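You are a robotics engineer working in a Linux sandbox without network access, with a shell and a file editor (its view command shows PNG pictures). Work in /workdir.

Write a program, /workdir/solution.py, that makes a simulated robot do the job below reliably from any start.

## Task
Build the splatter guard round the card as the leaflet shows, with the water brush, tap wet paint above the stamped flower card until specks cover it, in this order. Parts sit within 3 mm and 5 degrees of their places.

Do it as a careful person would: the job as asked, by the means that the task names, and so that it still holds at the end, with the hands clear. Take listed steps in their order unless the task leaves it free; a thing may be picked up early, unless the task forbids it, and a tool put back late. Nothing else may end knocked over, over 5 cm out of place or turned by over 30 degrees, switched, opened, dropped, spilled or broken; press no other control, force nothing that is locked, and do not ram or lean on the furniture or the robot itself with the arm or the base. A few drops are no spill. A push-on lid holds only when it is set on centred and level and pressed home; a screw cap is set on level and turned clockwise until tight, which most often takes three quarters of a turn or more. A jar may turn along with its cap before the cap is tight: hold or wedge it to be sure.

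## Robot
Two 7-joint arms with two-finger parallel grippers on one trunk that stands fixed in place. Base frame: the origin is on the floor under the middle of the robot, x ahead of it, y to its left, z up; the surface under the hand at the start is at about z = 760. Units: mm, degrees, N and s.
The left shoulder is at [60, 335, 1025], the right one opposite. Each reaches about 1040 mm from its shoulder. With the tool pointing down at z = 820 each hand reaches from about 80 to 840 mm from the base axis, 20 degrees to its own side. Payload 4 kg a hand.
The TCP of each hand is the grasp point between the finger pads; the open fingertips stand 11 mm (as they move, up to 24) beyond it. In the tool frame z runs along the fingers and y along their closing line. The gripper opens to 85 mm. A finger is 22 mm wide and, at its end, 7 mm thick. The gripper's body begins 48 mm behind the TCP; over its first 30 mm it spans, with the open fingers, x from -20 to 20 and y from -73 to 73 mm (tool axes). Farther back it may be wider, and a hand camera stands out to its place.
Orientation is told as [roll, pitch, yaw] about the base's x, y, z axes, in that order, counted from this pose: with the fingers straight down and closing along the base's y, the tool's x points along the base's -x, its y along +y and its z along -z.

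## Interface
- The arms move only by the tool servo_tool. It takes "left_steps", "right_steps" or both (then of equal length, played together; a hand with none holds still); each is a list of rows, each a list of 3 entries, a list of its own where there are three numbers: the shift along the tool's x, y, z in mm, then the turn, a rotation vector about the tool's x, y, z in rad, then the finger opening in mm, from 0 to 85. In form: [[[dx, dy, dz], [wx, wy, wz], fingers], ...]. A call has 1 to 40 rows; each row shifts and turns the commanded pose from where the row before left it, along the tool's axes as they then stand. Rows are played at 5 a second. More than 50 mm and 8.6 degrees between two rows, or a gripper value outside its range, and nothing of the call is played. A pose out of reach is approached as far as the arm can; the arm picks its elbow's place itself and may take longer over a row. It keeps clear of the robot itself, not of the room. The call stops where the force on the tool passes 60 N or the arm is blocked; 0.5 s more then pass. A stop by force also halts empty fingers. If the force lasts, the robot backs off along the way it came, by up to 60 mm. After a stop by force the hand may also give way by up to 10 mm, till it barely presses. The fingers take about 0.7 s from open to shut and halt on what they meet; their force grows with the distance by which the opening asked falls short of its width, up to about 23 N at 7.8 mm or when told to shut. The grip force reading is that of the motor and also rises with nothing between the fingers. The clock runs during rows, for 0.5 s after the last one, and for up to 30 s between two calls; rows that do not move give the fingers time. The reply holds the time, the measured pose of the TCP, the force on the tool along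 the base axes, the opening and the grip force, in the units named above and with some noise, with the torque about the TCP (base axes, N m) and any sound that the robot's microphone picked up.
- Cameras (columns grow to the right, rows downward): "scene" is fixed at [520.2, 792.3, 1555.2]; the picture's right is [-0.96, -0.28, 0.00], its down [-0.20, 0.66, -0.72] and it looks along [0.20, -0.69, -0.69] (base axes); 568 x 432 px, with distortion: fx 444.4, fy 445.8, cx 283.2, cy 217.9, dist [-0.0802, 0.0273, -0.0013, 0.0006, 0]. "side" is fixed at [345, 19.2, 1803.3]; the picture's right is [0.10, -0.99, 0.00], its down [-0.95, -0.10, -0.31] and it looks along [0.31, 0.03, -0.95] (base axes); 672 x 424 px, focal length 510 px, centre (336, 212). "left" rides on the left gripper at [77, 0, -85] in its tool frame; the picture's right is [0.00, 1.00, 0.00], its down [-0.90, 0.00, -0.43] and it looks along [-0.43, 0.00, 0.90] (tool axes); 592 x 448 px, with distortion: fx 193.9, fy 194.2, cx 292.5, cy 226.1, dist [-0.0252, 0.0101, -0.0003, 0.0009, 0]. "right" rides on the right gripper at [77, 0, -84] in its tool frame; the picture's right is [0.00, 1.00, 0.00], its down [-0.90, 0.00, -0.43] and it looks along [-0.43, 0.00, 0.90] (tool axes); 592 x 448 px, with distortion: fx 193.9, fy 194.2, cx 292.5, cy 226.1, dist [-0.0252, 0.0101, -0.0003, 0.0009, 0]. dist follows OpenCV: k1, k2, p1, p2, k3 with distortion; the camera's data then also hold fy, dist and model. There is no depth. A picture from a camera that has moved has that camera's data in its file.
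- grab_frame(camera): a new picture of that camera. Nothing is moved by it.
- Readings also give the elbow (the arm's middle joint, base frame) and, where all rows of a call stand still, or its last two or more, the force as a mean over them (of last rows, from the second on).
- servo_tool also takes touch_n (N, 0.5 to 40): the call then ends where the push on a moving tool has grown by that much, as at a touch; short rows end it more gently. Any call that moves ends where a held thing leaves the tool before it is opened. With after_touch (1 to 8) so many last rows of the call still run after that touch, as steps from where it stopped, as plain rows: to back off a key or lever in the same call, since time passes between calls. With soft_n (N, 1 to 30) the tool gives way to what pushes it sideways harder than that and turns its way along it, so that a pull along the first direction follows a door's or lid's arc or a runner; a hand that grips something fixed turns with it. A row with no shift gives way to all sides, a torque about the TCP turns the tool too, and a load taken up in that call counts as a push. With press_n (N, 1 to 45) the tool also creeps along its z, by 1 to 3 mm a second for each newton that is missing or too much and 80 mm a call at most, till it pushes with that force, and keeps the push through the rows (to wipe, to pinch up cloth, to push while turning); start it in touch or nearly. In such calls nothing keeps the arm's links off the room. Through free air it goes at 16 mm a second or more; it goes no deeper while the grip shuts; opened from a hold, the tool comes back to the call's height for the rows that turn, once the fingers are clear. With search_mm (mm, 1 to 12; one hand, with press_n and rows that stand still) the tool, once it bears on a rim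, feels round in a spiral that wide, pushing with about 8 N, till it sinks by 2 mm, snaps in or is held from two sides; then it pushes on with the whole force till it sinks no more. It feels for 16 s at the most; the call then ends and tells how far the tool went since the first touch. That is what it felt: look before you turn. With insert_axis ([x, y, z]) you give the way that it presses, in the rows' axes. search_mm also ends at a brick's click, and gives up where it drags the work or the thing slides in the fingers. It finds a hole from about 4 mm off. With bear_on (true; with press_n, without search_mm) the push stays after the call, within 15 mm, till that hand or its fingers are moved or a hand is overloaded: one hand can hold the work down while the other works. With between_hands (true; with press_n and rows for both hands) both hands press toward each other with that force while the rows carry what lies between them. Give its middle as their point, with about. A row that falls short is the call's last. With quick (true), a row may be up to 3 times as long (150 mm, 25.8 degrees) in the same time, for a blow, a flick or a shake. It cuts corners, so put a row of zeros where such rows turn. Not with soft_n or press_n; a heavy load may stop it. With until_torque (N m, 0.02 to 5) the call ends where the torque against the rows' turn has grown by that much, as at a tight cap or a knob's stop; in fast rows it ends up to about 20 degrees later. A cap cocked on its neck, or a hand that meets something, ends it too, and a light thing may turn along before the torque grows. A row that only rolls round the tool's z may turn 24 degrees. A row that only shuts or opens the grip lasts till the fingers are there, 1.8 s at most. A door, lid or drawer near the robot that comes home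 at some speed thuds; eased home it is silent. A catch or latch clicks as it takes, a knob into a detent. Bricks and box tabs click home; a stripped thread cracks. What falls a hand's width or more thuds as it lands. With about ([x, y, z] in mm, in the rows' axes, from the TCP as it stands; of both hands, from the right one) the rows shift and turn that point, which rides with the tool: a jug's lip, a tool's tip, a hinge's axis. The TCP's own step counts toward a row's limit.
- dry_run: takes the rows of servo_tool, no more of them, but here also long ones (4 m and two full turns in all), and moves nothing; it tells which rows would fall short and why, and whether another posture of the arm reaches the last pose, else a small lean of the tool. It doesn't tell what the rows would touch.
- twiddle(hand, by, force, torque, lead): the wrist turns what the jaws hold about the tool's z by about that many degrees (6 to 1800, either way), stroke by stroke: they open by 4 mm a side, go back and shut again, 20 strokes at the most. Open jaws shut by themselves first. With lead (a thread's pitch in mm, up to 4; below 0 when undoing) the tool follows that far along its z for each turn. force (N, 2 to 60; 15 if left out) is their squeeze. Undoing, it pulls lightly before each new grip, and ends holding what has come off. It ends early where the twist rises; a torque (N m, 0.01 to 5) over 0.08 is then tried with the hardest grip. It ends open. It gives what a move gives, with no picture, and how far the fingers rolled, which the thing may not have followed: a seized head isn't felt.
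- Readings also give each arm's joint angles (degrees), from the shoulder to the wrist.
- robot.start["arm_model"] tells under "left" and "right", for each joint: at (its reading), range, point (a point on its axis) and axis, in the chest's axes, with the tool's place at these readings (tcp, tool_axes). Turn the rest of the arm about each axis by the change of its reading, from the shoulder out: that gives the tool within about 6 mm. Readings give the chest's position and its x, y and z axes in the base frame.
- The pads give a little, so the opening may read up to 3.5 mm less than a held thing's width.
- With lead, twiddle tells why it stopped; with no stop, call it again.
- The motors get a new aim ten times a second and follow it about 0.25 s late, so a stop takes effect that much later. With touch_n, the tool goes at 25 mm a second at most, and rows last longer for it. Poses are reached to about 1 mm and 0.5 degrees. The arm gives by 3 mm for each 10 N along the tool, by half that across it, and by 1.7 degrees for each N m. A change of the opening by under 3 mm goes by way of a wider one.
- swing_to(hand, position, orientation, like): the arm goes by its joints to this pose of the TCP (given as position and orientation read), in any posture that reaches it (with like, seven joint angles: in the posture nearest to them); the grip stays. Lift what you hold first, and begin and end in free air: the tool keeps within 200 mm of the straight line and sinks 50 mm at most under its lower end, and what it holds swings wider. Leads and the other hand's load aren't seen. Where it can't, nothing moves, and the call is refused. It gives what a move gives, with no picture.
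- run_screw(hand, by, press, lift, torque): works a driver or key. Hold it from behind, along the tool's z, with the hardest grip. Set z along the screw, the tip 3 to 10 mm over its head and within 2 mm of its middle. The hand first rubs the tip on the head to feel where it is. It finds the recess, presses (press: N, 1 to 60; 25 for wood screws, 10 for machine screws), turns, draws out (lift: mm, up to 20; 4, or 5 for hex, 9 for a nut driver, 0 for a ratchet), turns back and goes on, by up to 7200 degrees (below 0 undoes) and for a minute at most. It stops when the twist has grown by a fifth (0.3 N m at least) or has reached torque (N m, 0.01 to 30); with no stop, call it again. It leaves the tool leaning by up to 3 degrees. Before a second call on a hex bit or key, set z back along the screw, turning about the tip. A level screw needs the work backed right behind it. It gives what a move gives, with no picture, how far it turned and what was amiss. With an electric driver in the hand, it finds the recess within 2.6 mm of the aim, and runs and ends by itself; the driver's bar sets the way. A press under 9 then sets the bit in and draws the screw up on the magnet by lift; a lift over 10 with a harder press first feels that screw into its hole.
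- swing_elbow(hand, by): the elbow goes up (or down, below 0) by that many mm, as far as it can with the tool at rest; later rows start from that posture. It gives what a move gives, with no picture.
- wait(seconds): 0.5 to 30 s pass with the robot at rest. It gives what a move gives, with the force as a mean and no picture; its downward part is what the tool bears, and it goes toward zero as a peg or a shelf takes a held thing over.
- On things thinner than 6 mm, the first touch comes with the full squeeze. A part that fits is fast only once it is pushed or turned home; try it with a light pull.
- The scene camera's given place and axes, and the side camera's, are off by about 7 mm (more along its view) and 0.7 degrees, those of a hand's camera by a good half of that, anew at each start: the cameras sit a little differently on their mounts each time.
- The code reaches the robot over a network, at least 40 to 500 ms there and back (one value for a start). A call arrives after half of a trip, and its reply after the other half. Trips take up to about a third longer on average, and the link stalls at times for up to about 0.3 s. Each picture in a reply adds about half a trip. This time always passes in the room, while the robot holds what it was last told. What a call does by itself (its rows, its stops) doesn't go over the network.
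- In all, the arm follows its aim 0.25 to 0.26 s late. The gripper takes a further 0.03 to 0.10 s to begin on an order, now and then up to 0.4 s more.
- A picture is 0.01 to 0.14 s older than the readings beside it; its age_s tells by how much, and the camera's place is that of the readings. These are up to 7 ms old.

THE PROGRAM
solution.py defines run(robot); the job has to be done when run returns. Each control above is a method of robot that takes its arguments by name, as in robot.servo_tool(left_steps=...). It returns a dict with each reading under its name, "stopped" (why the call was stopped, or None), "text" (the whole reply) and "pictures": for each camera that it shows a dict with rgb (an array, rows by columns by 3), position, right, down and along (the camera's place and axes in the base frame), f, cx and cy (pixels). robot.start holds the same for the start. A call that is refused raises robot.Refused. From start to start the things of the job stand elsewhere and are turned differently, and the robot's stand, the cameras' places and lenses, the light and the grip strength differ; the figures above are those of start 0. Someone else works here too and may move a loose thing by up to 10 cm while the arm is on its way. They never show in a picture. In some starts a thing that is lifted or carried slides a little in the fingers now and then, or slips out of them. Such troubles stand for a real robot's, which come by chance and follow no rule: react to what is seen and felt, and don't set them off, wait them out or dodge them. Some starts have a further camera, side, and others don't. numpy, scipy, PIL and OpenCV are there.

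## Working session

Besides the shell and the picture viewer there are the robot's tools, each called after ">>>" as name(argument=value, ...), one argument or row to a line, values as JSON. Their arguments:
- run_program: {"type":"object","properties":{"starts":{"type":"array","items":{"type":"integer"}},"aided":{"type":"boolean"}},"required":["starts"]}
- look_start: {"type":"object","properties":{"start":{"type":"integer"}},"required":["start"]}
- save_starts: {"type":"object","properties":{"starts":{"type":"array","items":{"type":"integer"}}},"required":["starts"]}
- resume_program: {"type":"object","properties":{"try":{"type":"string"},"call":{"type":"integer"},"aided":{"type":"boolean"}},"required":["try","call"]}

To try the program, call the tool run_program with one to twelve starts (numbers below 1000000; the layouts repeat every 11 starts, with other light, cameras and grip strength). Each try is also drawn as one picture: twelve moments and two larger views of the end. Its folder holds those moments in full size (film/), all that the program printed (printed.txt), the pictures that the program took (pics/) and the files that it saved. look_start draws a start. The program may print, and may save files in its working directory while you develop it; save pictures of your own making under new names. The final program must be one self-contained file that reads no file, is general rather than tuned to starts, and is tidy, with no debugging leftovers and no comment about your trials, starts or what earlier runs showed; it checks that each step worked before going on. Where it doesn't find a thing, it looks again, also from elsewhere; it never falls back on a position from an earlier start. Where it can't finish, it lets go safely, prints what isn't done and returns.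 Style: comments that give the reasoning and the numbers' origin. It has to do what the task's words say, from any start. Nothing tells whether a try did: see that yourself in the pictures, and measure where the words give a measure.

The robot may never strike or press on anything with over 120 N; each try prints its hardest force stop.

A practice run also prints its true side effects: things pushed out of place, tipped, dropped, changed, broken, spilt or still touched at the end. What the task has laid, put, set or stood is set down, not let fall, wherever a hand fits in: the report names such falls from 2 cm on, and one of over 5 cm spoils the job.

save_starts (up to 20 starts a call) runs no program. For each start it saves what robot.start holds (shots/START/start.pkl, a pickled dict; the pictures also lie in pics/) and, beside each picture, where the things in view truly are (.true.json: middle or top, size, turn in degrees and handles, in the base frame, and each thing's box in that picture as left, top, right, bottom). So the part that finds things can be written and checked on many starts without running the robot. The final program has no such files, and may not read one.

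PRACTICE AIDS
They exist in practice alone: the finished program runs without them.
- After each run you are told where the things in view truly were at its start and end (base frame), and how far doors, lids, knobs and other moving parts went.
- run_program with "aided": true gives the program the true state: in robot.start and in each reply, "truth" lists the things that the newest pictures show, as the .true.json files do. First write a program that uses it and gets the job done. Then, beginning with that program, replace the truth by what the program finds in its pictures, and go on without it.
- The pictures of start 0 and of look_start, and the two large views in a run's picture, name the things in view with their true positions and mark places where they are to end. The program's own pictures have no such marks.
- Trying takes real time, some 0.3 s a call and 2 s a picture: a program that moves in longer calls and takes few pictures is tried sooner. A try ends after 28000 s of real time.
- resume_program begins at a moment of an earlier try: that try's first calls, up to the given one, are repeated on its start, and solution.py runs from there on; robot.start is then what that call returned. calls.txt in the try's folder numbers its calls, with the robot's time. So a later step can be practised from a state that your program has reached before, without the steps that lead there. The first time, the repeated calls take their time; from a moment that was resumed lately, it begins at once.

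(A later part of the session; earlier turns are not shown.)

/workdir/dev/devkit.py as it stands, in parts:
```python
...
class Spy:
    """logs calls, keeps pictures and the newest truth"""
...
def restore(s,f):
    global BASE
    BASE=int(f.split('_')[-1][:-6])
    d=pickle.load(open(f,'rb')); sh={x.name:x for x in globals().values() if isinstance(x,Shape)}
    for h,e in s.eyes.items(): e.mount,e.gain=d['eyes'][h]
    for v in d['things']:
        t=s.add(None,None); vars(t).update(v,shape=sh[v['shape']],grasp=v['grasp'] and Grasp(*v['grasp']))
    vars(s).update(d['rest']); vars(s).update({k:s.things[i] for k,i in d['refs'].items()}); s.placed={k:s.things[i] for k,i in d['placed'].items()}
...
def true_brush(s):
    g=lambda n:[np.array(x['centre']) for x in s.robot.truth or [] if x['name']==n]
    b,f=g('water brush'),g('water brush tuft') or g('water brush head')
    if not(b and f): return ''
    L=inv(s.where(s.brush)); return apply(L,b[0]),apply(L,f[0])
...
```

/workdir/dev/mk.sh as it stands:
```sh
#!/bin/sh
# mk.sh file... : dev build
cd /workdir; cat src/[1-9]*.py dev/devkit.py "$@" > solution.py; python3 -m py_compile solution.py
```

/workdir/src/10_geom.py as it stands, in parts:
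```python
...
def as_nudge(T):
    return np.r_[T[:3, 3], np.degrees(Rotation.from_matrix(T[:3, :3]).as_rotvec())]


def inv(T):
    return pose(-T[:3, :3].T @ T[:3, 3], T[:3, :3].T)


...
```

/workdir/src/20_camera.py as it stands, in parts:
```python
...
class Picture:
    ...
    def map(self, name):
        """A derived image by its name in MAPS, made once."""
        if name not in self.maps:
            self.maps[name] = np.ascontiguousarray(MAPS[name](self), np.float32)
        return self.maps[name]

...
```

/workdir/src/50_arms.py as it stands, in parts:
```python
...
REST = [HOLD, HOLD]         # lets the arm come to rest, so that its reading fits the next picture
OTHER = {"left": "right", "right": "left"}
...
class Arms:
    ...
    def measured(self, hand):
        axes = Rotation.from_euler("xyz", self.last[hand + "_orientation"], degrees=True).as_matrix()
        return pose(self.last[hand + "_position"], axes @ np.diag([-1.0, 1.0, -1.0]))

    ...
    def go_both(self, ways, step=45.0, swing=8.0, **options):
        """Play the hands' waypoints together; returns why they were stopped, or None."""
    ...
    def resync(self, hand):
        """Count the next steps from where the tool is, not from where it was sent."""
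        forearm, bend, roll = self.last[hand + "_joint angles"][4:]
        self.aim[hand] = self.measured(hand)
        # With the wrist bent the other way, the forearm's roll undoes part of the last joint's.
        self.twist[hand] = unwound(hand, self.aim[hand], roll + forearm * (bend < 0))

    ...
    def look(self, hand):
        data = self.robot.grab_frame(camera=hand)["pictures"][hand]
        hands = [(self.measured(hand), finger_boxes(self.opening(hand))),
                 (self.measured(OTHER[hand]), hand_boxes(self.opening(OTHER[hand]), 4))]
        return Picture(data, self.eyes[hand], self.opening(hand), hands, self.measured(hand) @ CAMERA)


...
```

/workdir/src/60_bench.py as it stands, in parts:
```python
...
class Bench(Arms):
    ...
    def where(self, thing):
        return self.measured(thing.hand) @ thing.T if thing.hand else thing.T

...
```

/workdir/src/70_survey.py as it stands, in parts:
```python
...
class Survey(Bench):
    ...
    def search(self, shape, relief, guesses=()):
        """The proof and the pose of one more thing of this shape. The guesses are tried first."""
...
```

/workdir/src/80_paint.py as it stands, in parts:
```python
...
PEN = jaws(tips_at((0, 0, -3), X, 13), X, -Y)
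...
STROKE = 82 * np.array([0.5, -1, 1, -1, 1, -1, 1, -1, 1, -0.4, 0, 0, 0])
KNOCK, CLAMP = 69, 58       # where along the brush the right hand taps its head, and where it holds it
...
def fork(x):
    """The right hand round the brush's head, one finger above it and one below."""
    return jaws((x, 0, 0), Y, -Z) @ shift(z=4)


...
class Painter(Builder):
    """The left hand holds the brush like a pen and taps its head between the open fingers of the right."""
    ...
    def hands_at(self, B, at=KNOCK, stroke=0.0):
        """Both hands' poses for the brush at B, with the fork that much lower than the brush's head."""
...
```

View /workdir/view/a.png

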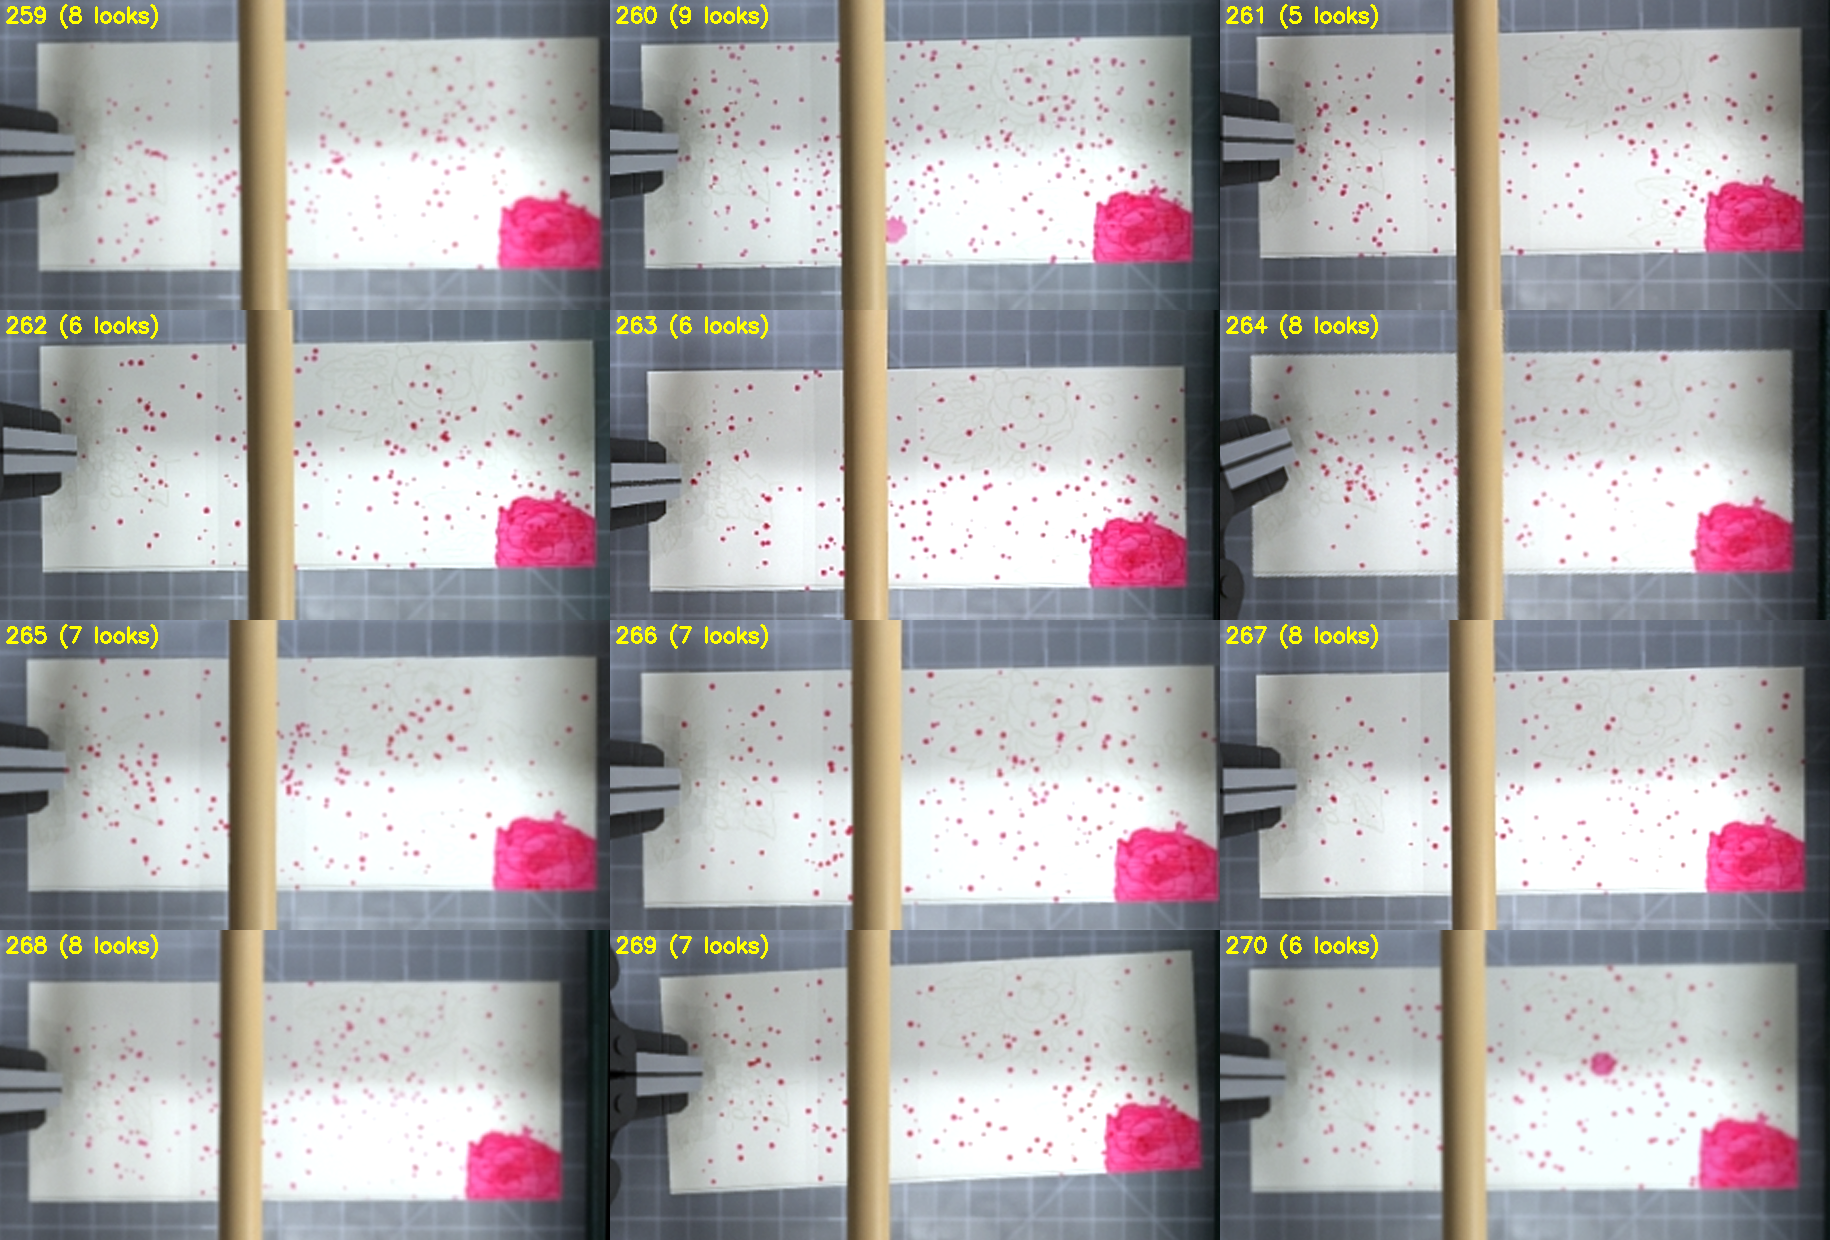

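View /workdir/runs/089_start260/film.png

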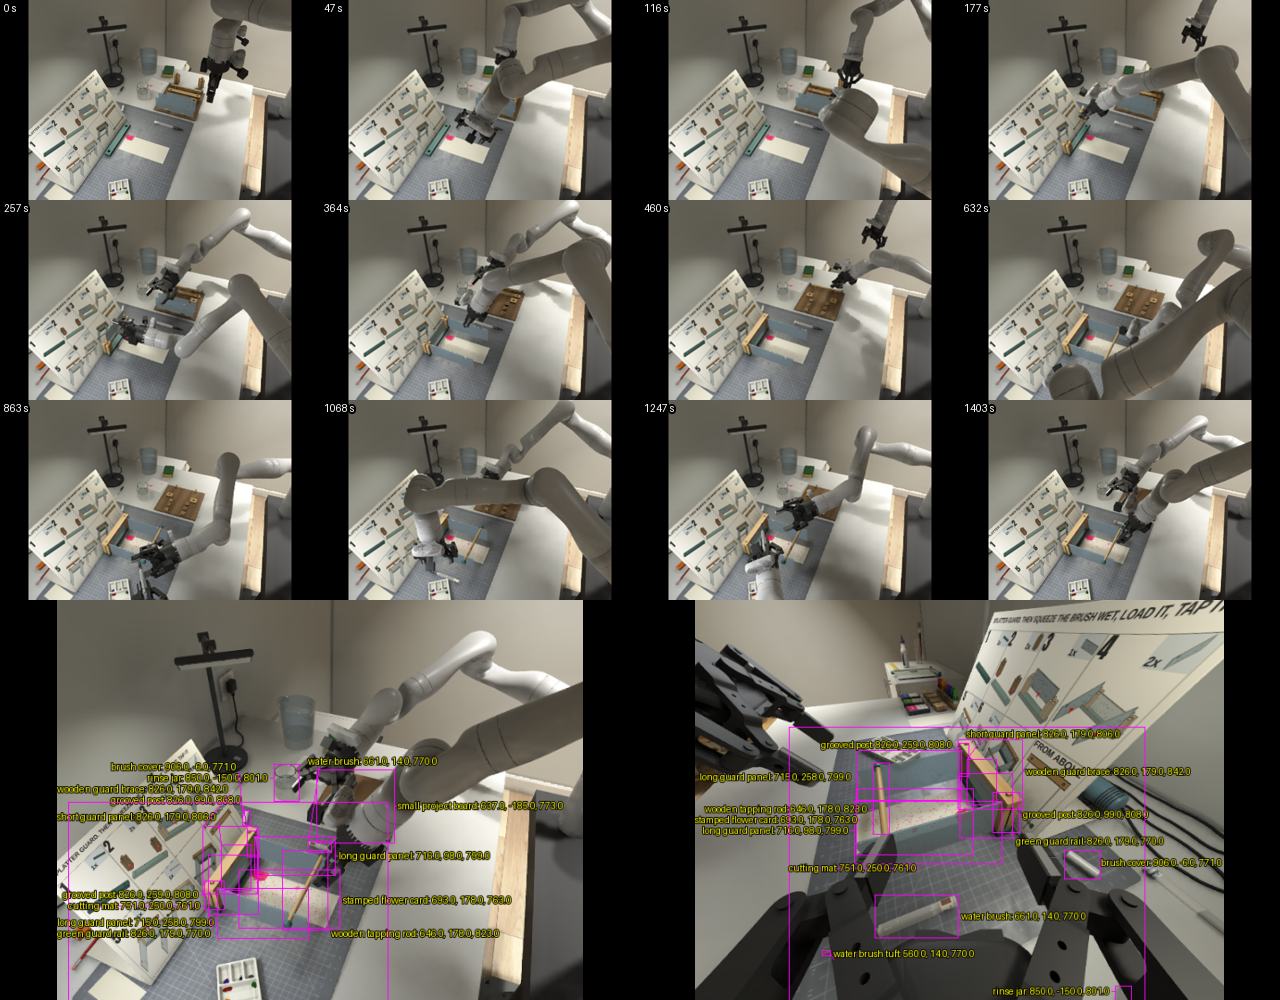

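View /workdir/runs/089_start268/film.png

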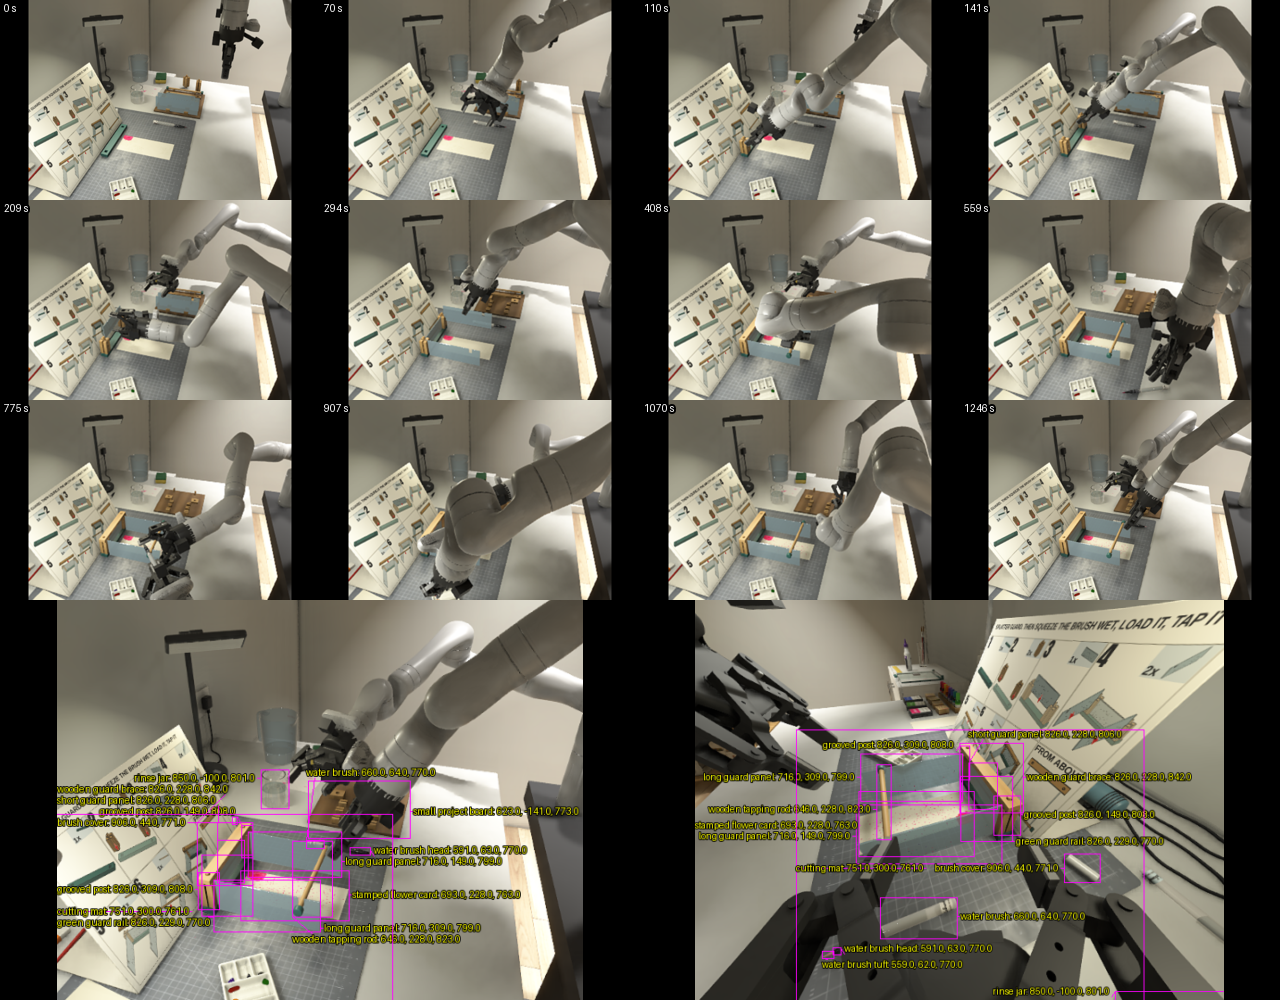

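```bash
cd /workdir; cat > dev/tl.py <<'E'
import sys,glob,json
d='/workdir/runs/'+sys.argv[1]; a,b=map(float,sys.argv[2:4])
pics=[f for f in sorted(glob.glob(d+'/pics/*.png')) if '/000_' not in f]; k=0; t0=0; out=[]
for l in open(d+'/calls.txt'):
    n,t,_,c=l.split(); t=float(t)
    if c=='grab_frame': s='['+pics[k].split('/')[-1][:5]+']'; k+=1
    else: s=f'{n}:{t-t0:.1f}'+('' if c=='servo_tool' else c)
    if a<t<b: out.append(s)
    t0=t
print(*out)
E
python3 dev/tl.py 089_start260 830 1200; echo; python3 dev/tl.py 089_start268 420 1000
```

```text
367:2.9 368:3.7 [414_r] [415_l] 371:6.2 372:4.7 373:3.4 374:1.8 375:1.6 [421_r] 377:4.1 378:2.5 379:1.5 380:1.5 381:1.4 382:1.7 383:2.1 384:1.5 [431_r] 386:1.7 387:1.2 388:2.2 389:1.6 390:2.0 391:2.7 392:3.1 393:3.4 [440_r] [441_l] 396:6.2 397:4.8 398:2.9 399:1.9 400:1.4 [448_r] 402:4.1 403:2.3 404:1.5 405:1.7 406:2.6 407:1.6 [455_r] 409:1.7 410:1.3 411:1.9 412:2.2 413:2.1 414:2.3 415:3.0 416:3.7 [464_r] [465_l] 419:6.1 420:5.6 421:2.9 422:1.9 423:1.5 [472_r] 425:3.2 426:1.3 427:2.3 428:4.5 429:10.2swing_to 430:5.7 [479_l] 432:4.1 [481_l] 434:4.1 [483_l] 436:4.1 [485_l] 438:10.6 439:4.5 [489_l] [490_r] 442:9.5 443:4.3 444:1.9 445:3.6 446:3.9 447:2.3 448:4.8 [498_l] 450:4.1 [500_l] 452:4.1 [502_l] 454:4.1 [504_l] 456:5.4 457:4.6 [508_l] [509_r] 460:11.1 461:4.1 462:1.9 463:3.3 464:3.8 465:2.3 466:5.3 [517_l] 468:4.1 [519_l] 470:4.2 [521_l] 472:4.0 [523_l] 474:5.4 475:5.6 [527_l] [528_r] 478:10.3 479:4.0 480:2.5 481:2.8 [533_l] 483:1.7 484:2.9 485:1.3 486:1.9 487:2.6 488:2.2 489:4.4 490:4.6 [542_r] [543_l] 493:2.0 494:2.9 495:1.3 496:1.9 497:1.4 498:2.0 499:2.8 500:1.2swing_to 501:2.5 502:3.5 [555_l] [556_r] 505:2.1

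211:3.7 212:4.8 [247_r] 214:1.3 215:2.6 216:1.2 217:1.1 218:1.0 219:1.8 220:1.8 221:4.6 222:4.2 [258_l] [259_r] 225:1.6 226:2.6 227:1.0 228:1.8 229:1.6 230:1.2 231:1.6 232:3.1 233:5.8 234:1.4 235:1.2 236:1.2 237:1.4 238:1.4 239:1.2 [276_r] 241:1.2 242:1.8 243:0.8 244:1.9 245:1.6 246:1.2 247:1.7 248:2.6 249:2.7 [287_l] 251:5.7 252:2.9 253:2.6 254:1.4 255:1.2 [294_r] 257:1.9 258:0.8 259:4.6 260:9.2swing_to 261:5.4 [300_l] 263:3.7 [303_l] 265:3.7 [305_l] 267:3.6 [307_l] 269:10.1 270:4.2 [310_l] [311_r] 273:4.0 274:4.8 275:5.1 276:9.0swing_to 277:5.8 [318_r] 279:1.3 280:2.6 281:1.2 282:1.2 283:1.2 284:1.2 285:1.0 286:2.6 287:2.3 288:4.2 289:4.3 [331_l] [332_r] 292:1.6 293:2.6 294:1.0 295:1.6 296:1.6 297:2.3 298:1.2 299:1.6 [341_l] 301:8.8 302:6.8 303:3.5 304:2.6 305:1.6 306:1.2 [349_r] 308:3.6 309:2.3 310:1.2 311:1.4 312:1.6 313:1.2 [356_r] 315:1.5 316:1.3 317:1.2 318:1.0 319:1.5 320:1.6 321:1.6 322:1.2 323:1.8 324:2.4 325:2.8 326:4.1 [370_r] [371_l] 329:5.7 330:6.0 331:2.7 332:1.5 333:1.2 [377_r] 335:3.7 336:2.4 337:1.2 338:1.2 339:1.2 340:1.4 341:1.6 342:1.2 [387_r] 344:1.3 345:1.2 346:1.2 347:1.0 348:1.6 349:1.6 350:1.4 351:1.2 352:1.8 353:2.0 354:2.6 355:3.6 [400_r] 357:4.8 358:2.7 359:1.6 360:1.2 361:1.4 362:1.6 363:1.2 [409_r] 365:1.3 366:1.8 367:0.8 368:1.6 369:1.2 370:1.8 371:2.1 372:2.6 [418_l] 374:5.7 375:2.6 376:3.1 377:1.4 378:1.1 [424_r] 380:3.7 381:2.2 382:1.2 383:1.2 384:1.4 385:1.6 386:1.2 [433_r] 388:1.2 389:1.0 390:1.4 391:1.2 392:1.6 393:2.1 394:2.6 395:3.5 [442_r] [443_l] 398:5.6 399:5.7 400:2.6 401:1.6 402:1.2 [449_r] 404:3.7 405:2.4 406:1.2 407:1.2 408:1.4 409:2.3 410:1.2 [458_r] 412:1.3 413:1.2 414:0.9 415:1.7 416:1.5 417:1.8 418:1.6 419:2.0 420:2.0 421:1.8 422:2.1 423:2.6 424:3.4 [472_r] [473_l] 427:5.7 428:4.5 429:2.6 430:1.6 431:1.2 [480_r] 433:3.7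 434:2.2 435:1.2 436:1.2 437:1.4 438:1.6 439:1.2 [488_r] 441:1.2 442:1.2 443:1.0 444:1.9 445:1.2 446:1.8 447:2.0 448:2.6 449:3.5 [498_r] [499_l] 452:5.7 453:5.3 454:2.6 455:1.6 456:1.2 [506_r] 458:3.7 459:2.4 460:1.2 461:1.2 462:1.4 463:1.6 464:1.2 [514_r] 466:1.2 467:1.0 468:1.8 469:1.6 470:1.2 471:1.8 472:2.1 473:2.4 474:3.4 [524_r] [525_l] 477:5.7 478:4.9 479:3.1 480:1.6 481:1.2 [532_r] 483:2.2 484:1.1 485:4.2 486:10.9swing_to 487:5.6 [538_l] 489:3.6 [540_l] 491:3.7 [542_l] 493:3.7 [544_l]
```

```bash
cd /workdir; cat > dev/main_t.py <<'E'
import traceback
def setup(robot):
    j=Painter(Spy(robot)); restore(j,'/workdir/runs/083_start246/'+[f for f in sorted(os.listdir('/workdir/runs/083_start246')) if f.startswith('load')][1])
    j.brush.hand='left'; j.brush.T=inv(PEN); j.order={'left':ORDER,'right':85}
    for h in OTHER: j.resync(h)
    print({k:v for k,v in j.last.items() if k.endswith(('angles','finger_force','width','position','elbow'))})
    return j
def tb(j):
    j.look('right'); return true_brush(j)
ORDER=11.2
def run(robot):
    j=setup(robot); B=j.where(j.brush)
    print('before',tb(j),as_nudge(inv(B@fork(KNOCK))@j.measured('right')))
    j.go_both({h:[j.hands_at(B,stroke=s)[h] for s in STROKE]+REST for h in OTHER},quick=True,step=149,swing=25)
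    print(j.last['t'],j.last['stopped'],j.last['left_finger_force'],tb(j))
E
sh dev/mk.sh dev/main_t.py; grep -h "pinch left" runs/083_start24*/log.txt | head -50 | paste - - - - -
```

```text
  pinch left 11.4 2.8 13.1	  pinch left 10.86 4.3 13.1	  pinch left 10.86 3.7 13.3	  pinch left 10.5 6.6 13.3	  pinch left 10.72 5.5 13.3
  pinch left 10.72 5.1 13.4	  pinch left 10.72 7.2 13.5	  pinch left 11.06 3.7 13.5	  pinch left 10.7 7.0 13.5	  pinch left 11.0 4.2 13.5
  pinch left 11.0 4.4 13.1	  pinch left 11.0 4.6 13.0	  pinch left 11.0 4.3 13.4	  pinch left 10.76 6.1 13.4	  pinch left 10.76 4.5 13.4
  pinch left 10.76 4.8 13.4	  pinch left 10.76 4.3 13.1	  pinch left 10.52 6.9 13.1	  pinch left 10.8 4.1 13.1	  pinch left 10.8 5.2 13.2
  pinch left 10.8 5.2 13.4	  pinch left 11.4 3.1 13.2	  pinch left 10.92 5.9 13.2	  pinch left 10.92 4.9 13.2	  pinch left 10.92 5.6 13.1
  pinch left 10.92 6.0 13.2	  pinch left 10.92 5.4 13.1	  pinch left 10.92 5.3 13.4	  pinch left 10.92 6.2 13.5	  pinch left 10.92 6.1 13.2
  pinch left 10.92 5.0 13.4	  pinch left 10.92 5.2 13.2	  pinch left 11.4 5.3 13.1	  pinch left 11.4 6.2 13.0	  pinch left 11.4 4.6 13.3
  pinch left 11.4 4.0 13.4	  pinch left 11.1 6.0 13.4	  pinch left 11.1 6.6 13.3	  pinch left 11.32 4.2 13.3	  pinch left 11.32 6.7 13.4
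  pinch left 11.56 3.9 13.4	  pinch left 11.24 6.1 13.4	  pinch left 11.24 8.9 13.3	  pinch left 11.8 3.4 13.3	  pinch left 11.38 6.2 13.3
  pinch left 11.38 3.5 13.1	  pinch left 10.98 7.5 13.1	  pinch left 11.38 4.0 13.1	  pinch left 11.38 3.7 13.1	  pinch left 11.02 6.3 13.1
```

```bash
cd /workdir; python3 - <<'E'
import re,glob,numpy as np
for f in sorted(glob.glob('runs/0[678]*_start*/log.txt')):
    L=open(f).read().split('\n'); t0=0; base=[]; R=[]
    for l in L:
        m=re.match(r'#\d+ t([\d.]+) ',l)
        if l.startswith('#') and ' pic ' in l: pic=1; cpu='cpu' in l
        if not m: continue
        t=float(m[1])
        if 'quick' in l:
            R.append(f'{t-t0:.1f}'+('!'+re.search(r'row \d+',l)[0] if 'held thing' in l else ''))
            if 'held thing' in l: print('    ',l[:330])
        elif re.search(r' [LR]3 ',l): base.append(t-t0)
        t0=t; pic=0
    if R and (f>'runs/071' or any('!' in r for r in R)): print(f[5:17],f'base {np.median(base):.2f}',*R[:26], '| other losses',sum('MISHAP' in l and 'left the' in l for l in L)-sum('!' in r for r in R))
E
```

```text
072_start107 base 1.30 3.9 3.9 3.9 3.6 4.1 3.9 3.9 4.0 3.6 3.8 3.9 3.9 3.9 | other losses 1
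     #486 t1057.8  L15 [517.3, 366.9, 913.6] F[-0.3, 0.3, 0.1] w11.2 q[-51, 53, -7, 115, -75, 76, 150] e1277 R15 [576.0, 295.6, 905.1] F[0.4, 1.1, -0.1] w85.0 q[32, 68, -46, 89, -24, -60, -49] e1184 {'quick': 1.0} {'stopped': 'stopped in row 14 (left hand): the held thing left the tool; the commanded '} 
072_start111 base 1.60 4.6 4.7 4.6 4.5 4.5 4.7 4.6 4.4!row 14 4.0 4.5 4.6 4.6 | other losses 0
072_start132 base 1.50 3.9 4.3 4.4 4.4 4.3 4.4 4.4 4.4 | other losses 0
072_start134 base 1.40 3.9 3.9 3.9 3.9 3.8 3.8 3.8 3.9 3.8 3.8 | other losses 0
072_start136 base 1.20 3.7 3.7 3.7 3.7 3.7 3.8 3.8 3.7 3.7 3.7 | other losses 1
072_start138 base 1.30 4.0 4.0 4.0 4.0 4.0 4.0 4.0 4.0 4.0 4.0 4.0 4.0 | other losses 0
072_start140 base 1.40 4.3 4.3 4.3 4.2 4.2 4.2 4.2 4.2 4.3 4.2 | other losses 0
072_start142 base 1.20 3.8 3.7 3.6 3.8 3.8 3.8 3.7 3.8 3.7 3.8 3.8 3.7 | other losses 0
073_start207 base 1.50 4.4 4.5 3.9 4.5 4.5 4.5 3.8 4.5 3.9 4.5 3.9 4.5 4.6 3.9 | other losses 0
075_start132 base 1.50 4.4 | other losses 0
075_start134 base 1.30 3.9 | other losses 0
075_start136 base 1.20 3.7 | other losses 0
075_start138 base 1.30 4.1 | other losses 0
076_start132 base 1.50 3.9 4.3 4.3 4.4 4.3 4.3 4.3 | other losses 0
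076_start134 base 1.45 3.8 3.9 3.9 3.8 3.9 3.9 3.9 | other losses 0
076_start136 base 1.20 3.7 | other losses 0
076_start138 base 1.40 4.0 4.1 4.0 4.0 4.1 4.0 4.0 | other losses 0
077_start212 base 1.40 4.2 4.3 4.3 4.2 4.2 4.2 4.2 4.2 4.2 4.3 4.2 | other losses 0
077_start213 base 1.30 4.0 4.0 4.1 4.1 4.0 4.1 4.0 4.0 4.1 4.0 4.1 4.0 4.0 4.0 | other losses 0
077_start214 base 1.20 3.8 3.8 3.8 3.9 3.8 3.9 3.8 3.8 3.9 3.8 | other losses 0
077_start215 base 1.30 3.9 3.9 3.9 4.0 3.9 3.9 3.9 3.9 | other losses 0
077_start216 base 1.30 3.8 3.9 3.8 3.8 3.9 3.8 | other losses 0
077_start217 base 1.40 4.2 3.8 3.8 3.8 4.2 4.3 3.8 4.2 4.2 4.3 | other losses 1
077_start218 base 1.30 3.8 3.9 3.8 3.8 3.8 3.8 3.8 | other losses 0
077_start219 base 1.20 3.7 3.7 3.7 3.7 3.7 3.7 3.7 | other losses 0
077_start220 base 1.20 3.6 3.6 3.7 3.6 3.6 3.6 3.6 3.6 | other losses 0
077_start221 base 1.40 4.1 4.1 4.2 4.2 4.1 4.1 3.8 4.1 4.2 3.9 4.0 | other losses 0
     #308 t656.9  L15 [647.6, 282.3, 980.7] F[0.8, 1.4, -3.2] w11.3 q[-52, 56, -41, 104, -77, 48, 136] e1262 R15 [688.1, 212.0, 920.2] F[1.8, 0.0, 0.9] w85.3 q[22, 62, -36, 87, -16, -42, -60] e1226 {'quick': 1.0} {'stopped': 'stopped in row 9 (left hand): the held thing left the tool; the commanded p'} 
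077_start222 base 1.40 2.7!row 9 4.1 3.7 4.2 3.7 3.7 4.1 4.1 | other losses 0
077_start223 base 1.20 3.7 3.7 3.7 3.7 3.6 3.7 3.8 3.6 3.7 3.7 3.7 3.7 3.7 3.8 | other losses 0
078_start222 base nan 658.4 | other losses 0
079_start215 base 1.30 3.9 4.1 3.9 4.2 3.9 4.1 3.9 4.1 3.9 4.1 3.9 4.1 3.8 4.2 3.8 4.2 3.9 4.2 3.9 4.2 3.9 4.1 3.9 4.1 3.9 4.1 | other losses 0
079_start217 base 1.40 4.3 4.7 4.3 4.7 4.3 4.7 4.3 4.7 4.2 4.7 4.3 4.7 4.2 4.7 4.3 4.7 4.2 4.8 4.3 4.7 4.3 4.8 4.3 4.7 4.3 4.6 | other losses 0
     #197 t302.7  L15 [585.6, 283.0, 942.3] F[0.5, -1.2, -0.4] w10.8 q[-35, 49, -8, 115, -90, 73, 146] e1300 R15 [652.3, 211.4, 959.5] F[-2.3, -1.4, -3.7] w85.1 q[14, 68, -59, 93, -21, -53, -38] e1191 {'quick': 1.0} {'stopped': 'stopped in row 6 (left hand): the held thing left the tool; the commanded p'} 
079_start218 base 1.30 3.8 3.9 3.8 4.0 3.7 4.0 3.8 3.8 4.0 3.8 4.0 3.8 2.1!row 6 | other losses 0
     #141 t216.3  L15 [691.2, 383.4, 971.7] F[0.5, 0.4, -1.2] w11.2 q[-43, 56, -16, 84, -75, 71, 123] e1256 R15 [746.6, 312.5, 947.7] F[0.6, -0.1, -0.5] w85.0 q[23, 83, -73, 57, -27, -39, -9] e1082 {'quick': 1.0} {'stopped': 'stopped in row 13 (left hand): the held thing left the tool; the commanded ', 'heard': 'thud'} 
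079_start220 base 1.20 3.7 3.6 3.6 3.8 3.1!row 13 | other losses 0
079_start221 base 1.60 4.1 4.5 4.0 4.0 4.4 4.0 4.4 4.0 4.1 4.3 4.0 4.4 4.0 5.0 4.1 4.2 4.0 4.4 4.1 4.3 4.0 4.4 4.1 4.0 4.3 4.0 | other losses 0
     #121 t217.7  L15 [630.7, 283.3, 945.7] F[-1.0, 0.0, 2.7] w11.3 q[-33, 50, -8, 106, -89, 70, 139] e1293 R15 [700.0, 214.0, 967.1] F[-0.3, 1.1, 5.8] w85.3 q[26, 57, -29, 86, -15, -40, -67] e1255 {'quick': 1.0} {'stopped': 'stopped in row 8 (left hand): the held thing left the tool; the commanded p', 'heard': 'thud'} 
079_start222 base 1.40 4.1 4.4 4.0 4.4 4.1 2.8!row 8 | other losses 0
080_start224 base 1.40 4.1 4.0 4.1 4.1 3.8 4.1 | other losses 0
080_start225 base 1.20 3.7 3.7 3.7 3.7 3.7 3.7 3.7 | other losses 0
080_start226 base 1.40 4.2 4.2 4.2 4.1 4.2 | other losses 0
080_start227 base 1.20 3.7 3.8 3.8 3.7 3.7 3.8 3.7 3.8 3.8 3.7 | other losses 0
080_start228 base 1.20 3.6 3.7 3.7 3.7 3.6 3.6 3.6 3.6 3.7 3.7 | other losses 3
     #439 t902.3  L15 [515.5, 266.4, 909.9] F[-0.2, 0.1, 0.6] w11.1 q[-75, 80, -64, 126, -68, 16, 150] e1102 R15 [578.3, 196.5, 909.3] F[-0.1, 0.3, -0.1] w85.1 q[12, 80, -69, 106, -14, -72, -31] e1104 {'quick': 1.0} {'stopped': 'stopped in row 12 (left hand): the held thing left the tool; the commanded '} 
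080_start229 base 1.40 4.0 4.0 4.0 4.1 4.0 4.0 3.4!row 12 4.1 | other losses 0
080_start230 base 1.20 3.7 3.7 3.7 3.7 3.7 3.7 3.7 | other losses 0
080_start232 base 1.20 3.8 3.6 3.8 3.8 3.7 3.7 3.8 3.8 | other losses 0
080_start233 base 1.20 3.7 3.7 3.7 3.7 3.7 3.7 3.6 3.7 | other losses 0
080_start234 base 1.50 4.0 4.0 4.0 4.0 3.9 4.0 4.0 3.9 | other losses 0
080_start235 base 1.40 4.0 4.1 4.1 4.1 4.1 4.1 | other losses 0
083_start236 base 1.50 4.3 4.4 3.8 4.4 4.4 | other losses 0
083_start237 base 1.40 4.3 4.3 4.4 4.3 4.3 4.4 4.3 | other losses 0
083_start238 base 1.20 3.7 3.7 3.7 3.7 3.7 3.7 3.7 3.7 3.7 | other losses 0
083_start239 base 1.40 4.1 4.1 4.1 4.3 4.1 4.1 4.1 | other losses 0
083_start240 base 1.20 3.7 3.8 3.7 3.7 3.7 3.7 3.7 3.7 3.8 | other losses 0
083_start241 base 1.50 4.3 4.3 4.3 4.3 3.9 4.4 4.3 | other losses 2
083_start242 base 1.30 4.0 3.9 3.9 3.9 3.9 3.9 4.0 | other losses 0
083_start243 base 1.20 3.7 3.7 3.7 3.7 3.6 | other losses 0
083_start244 base 1.60 4.7 4.6 4.5 4.7 3.9 4.6 | other losses 3
083_start245 base 1.50 4.3 4.4 4.4 4.4 4.5 4.4 4.3 | other losses 0
083_start246 base 1.30 4.0 3.9 3.9 3.9 3.9 3.9 | other losses 0
numpy/_core/fromnumeric.py:3860: RuntimeWarning: Mean of empty slice.
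  return _methods._mean(a, axis=axis, dtype=dtype,
numpy/_core/_methods.py:144: RuntimeWarning: invalid value encountered in scalar divide
  ret = ret.dtype.type(ret / rcount)
```

```bash
cd /workdir && cp old/final_089.py solution.py && wc -l solution.py && ls src old | head -60 && python3 dev/lint.py
```

```text
2303 solution.py
old:
final_084.py
final_089.py
src_080
src_084
src_089
src_a
src_b

src:
10_geom.py
20_camera.py
30_shape.py
35_search.py
40_parts.py
45_rests.py
50_arms.py
55_grasps.py
60_bench.py
70_survey.py
75_build.py
80_paint.py
90_run.py
unused globals []
unused attrs []
unknown self attrs {'HEADINGS'}
```

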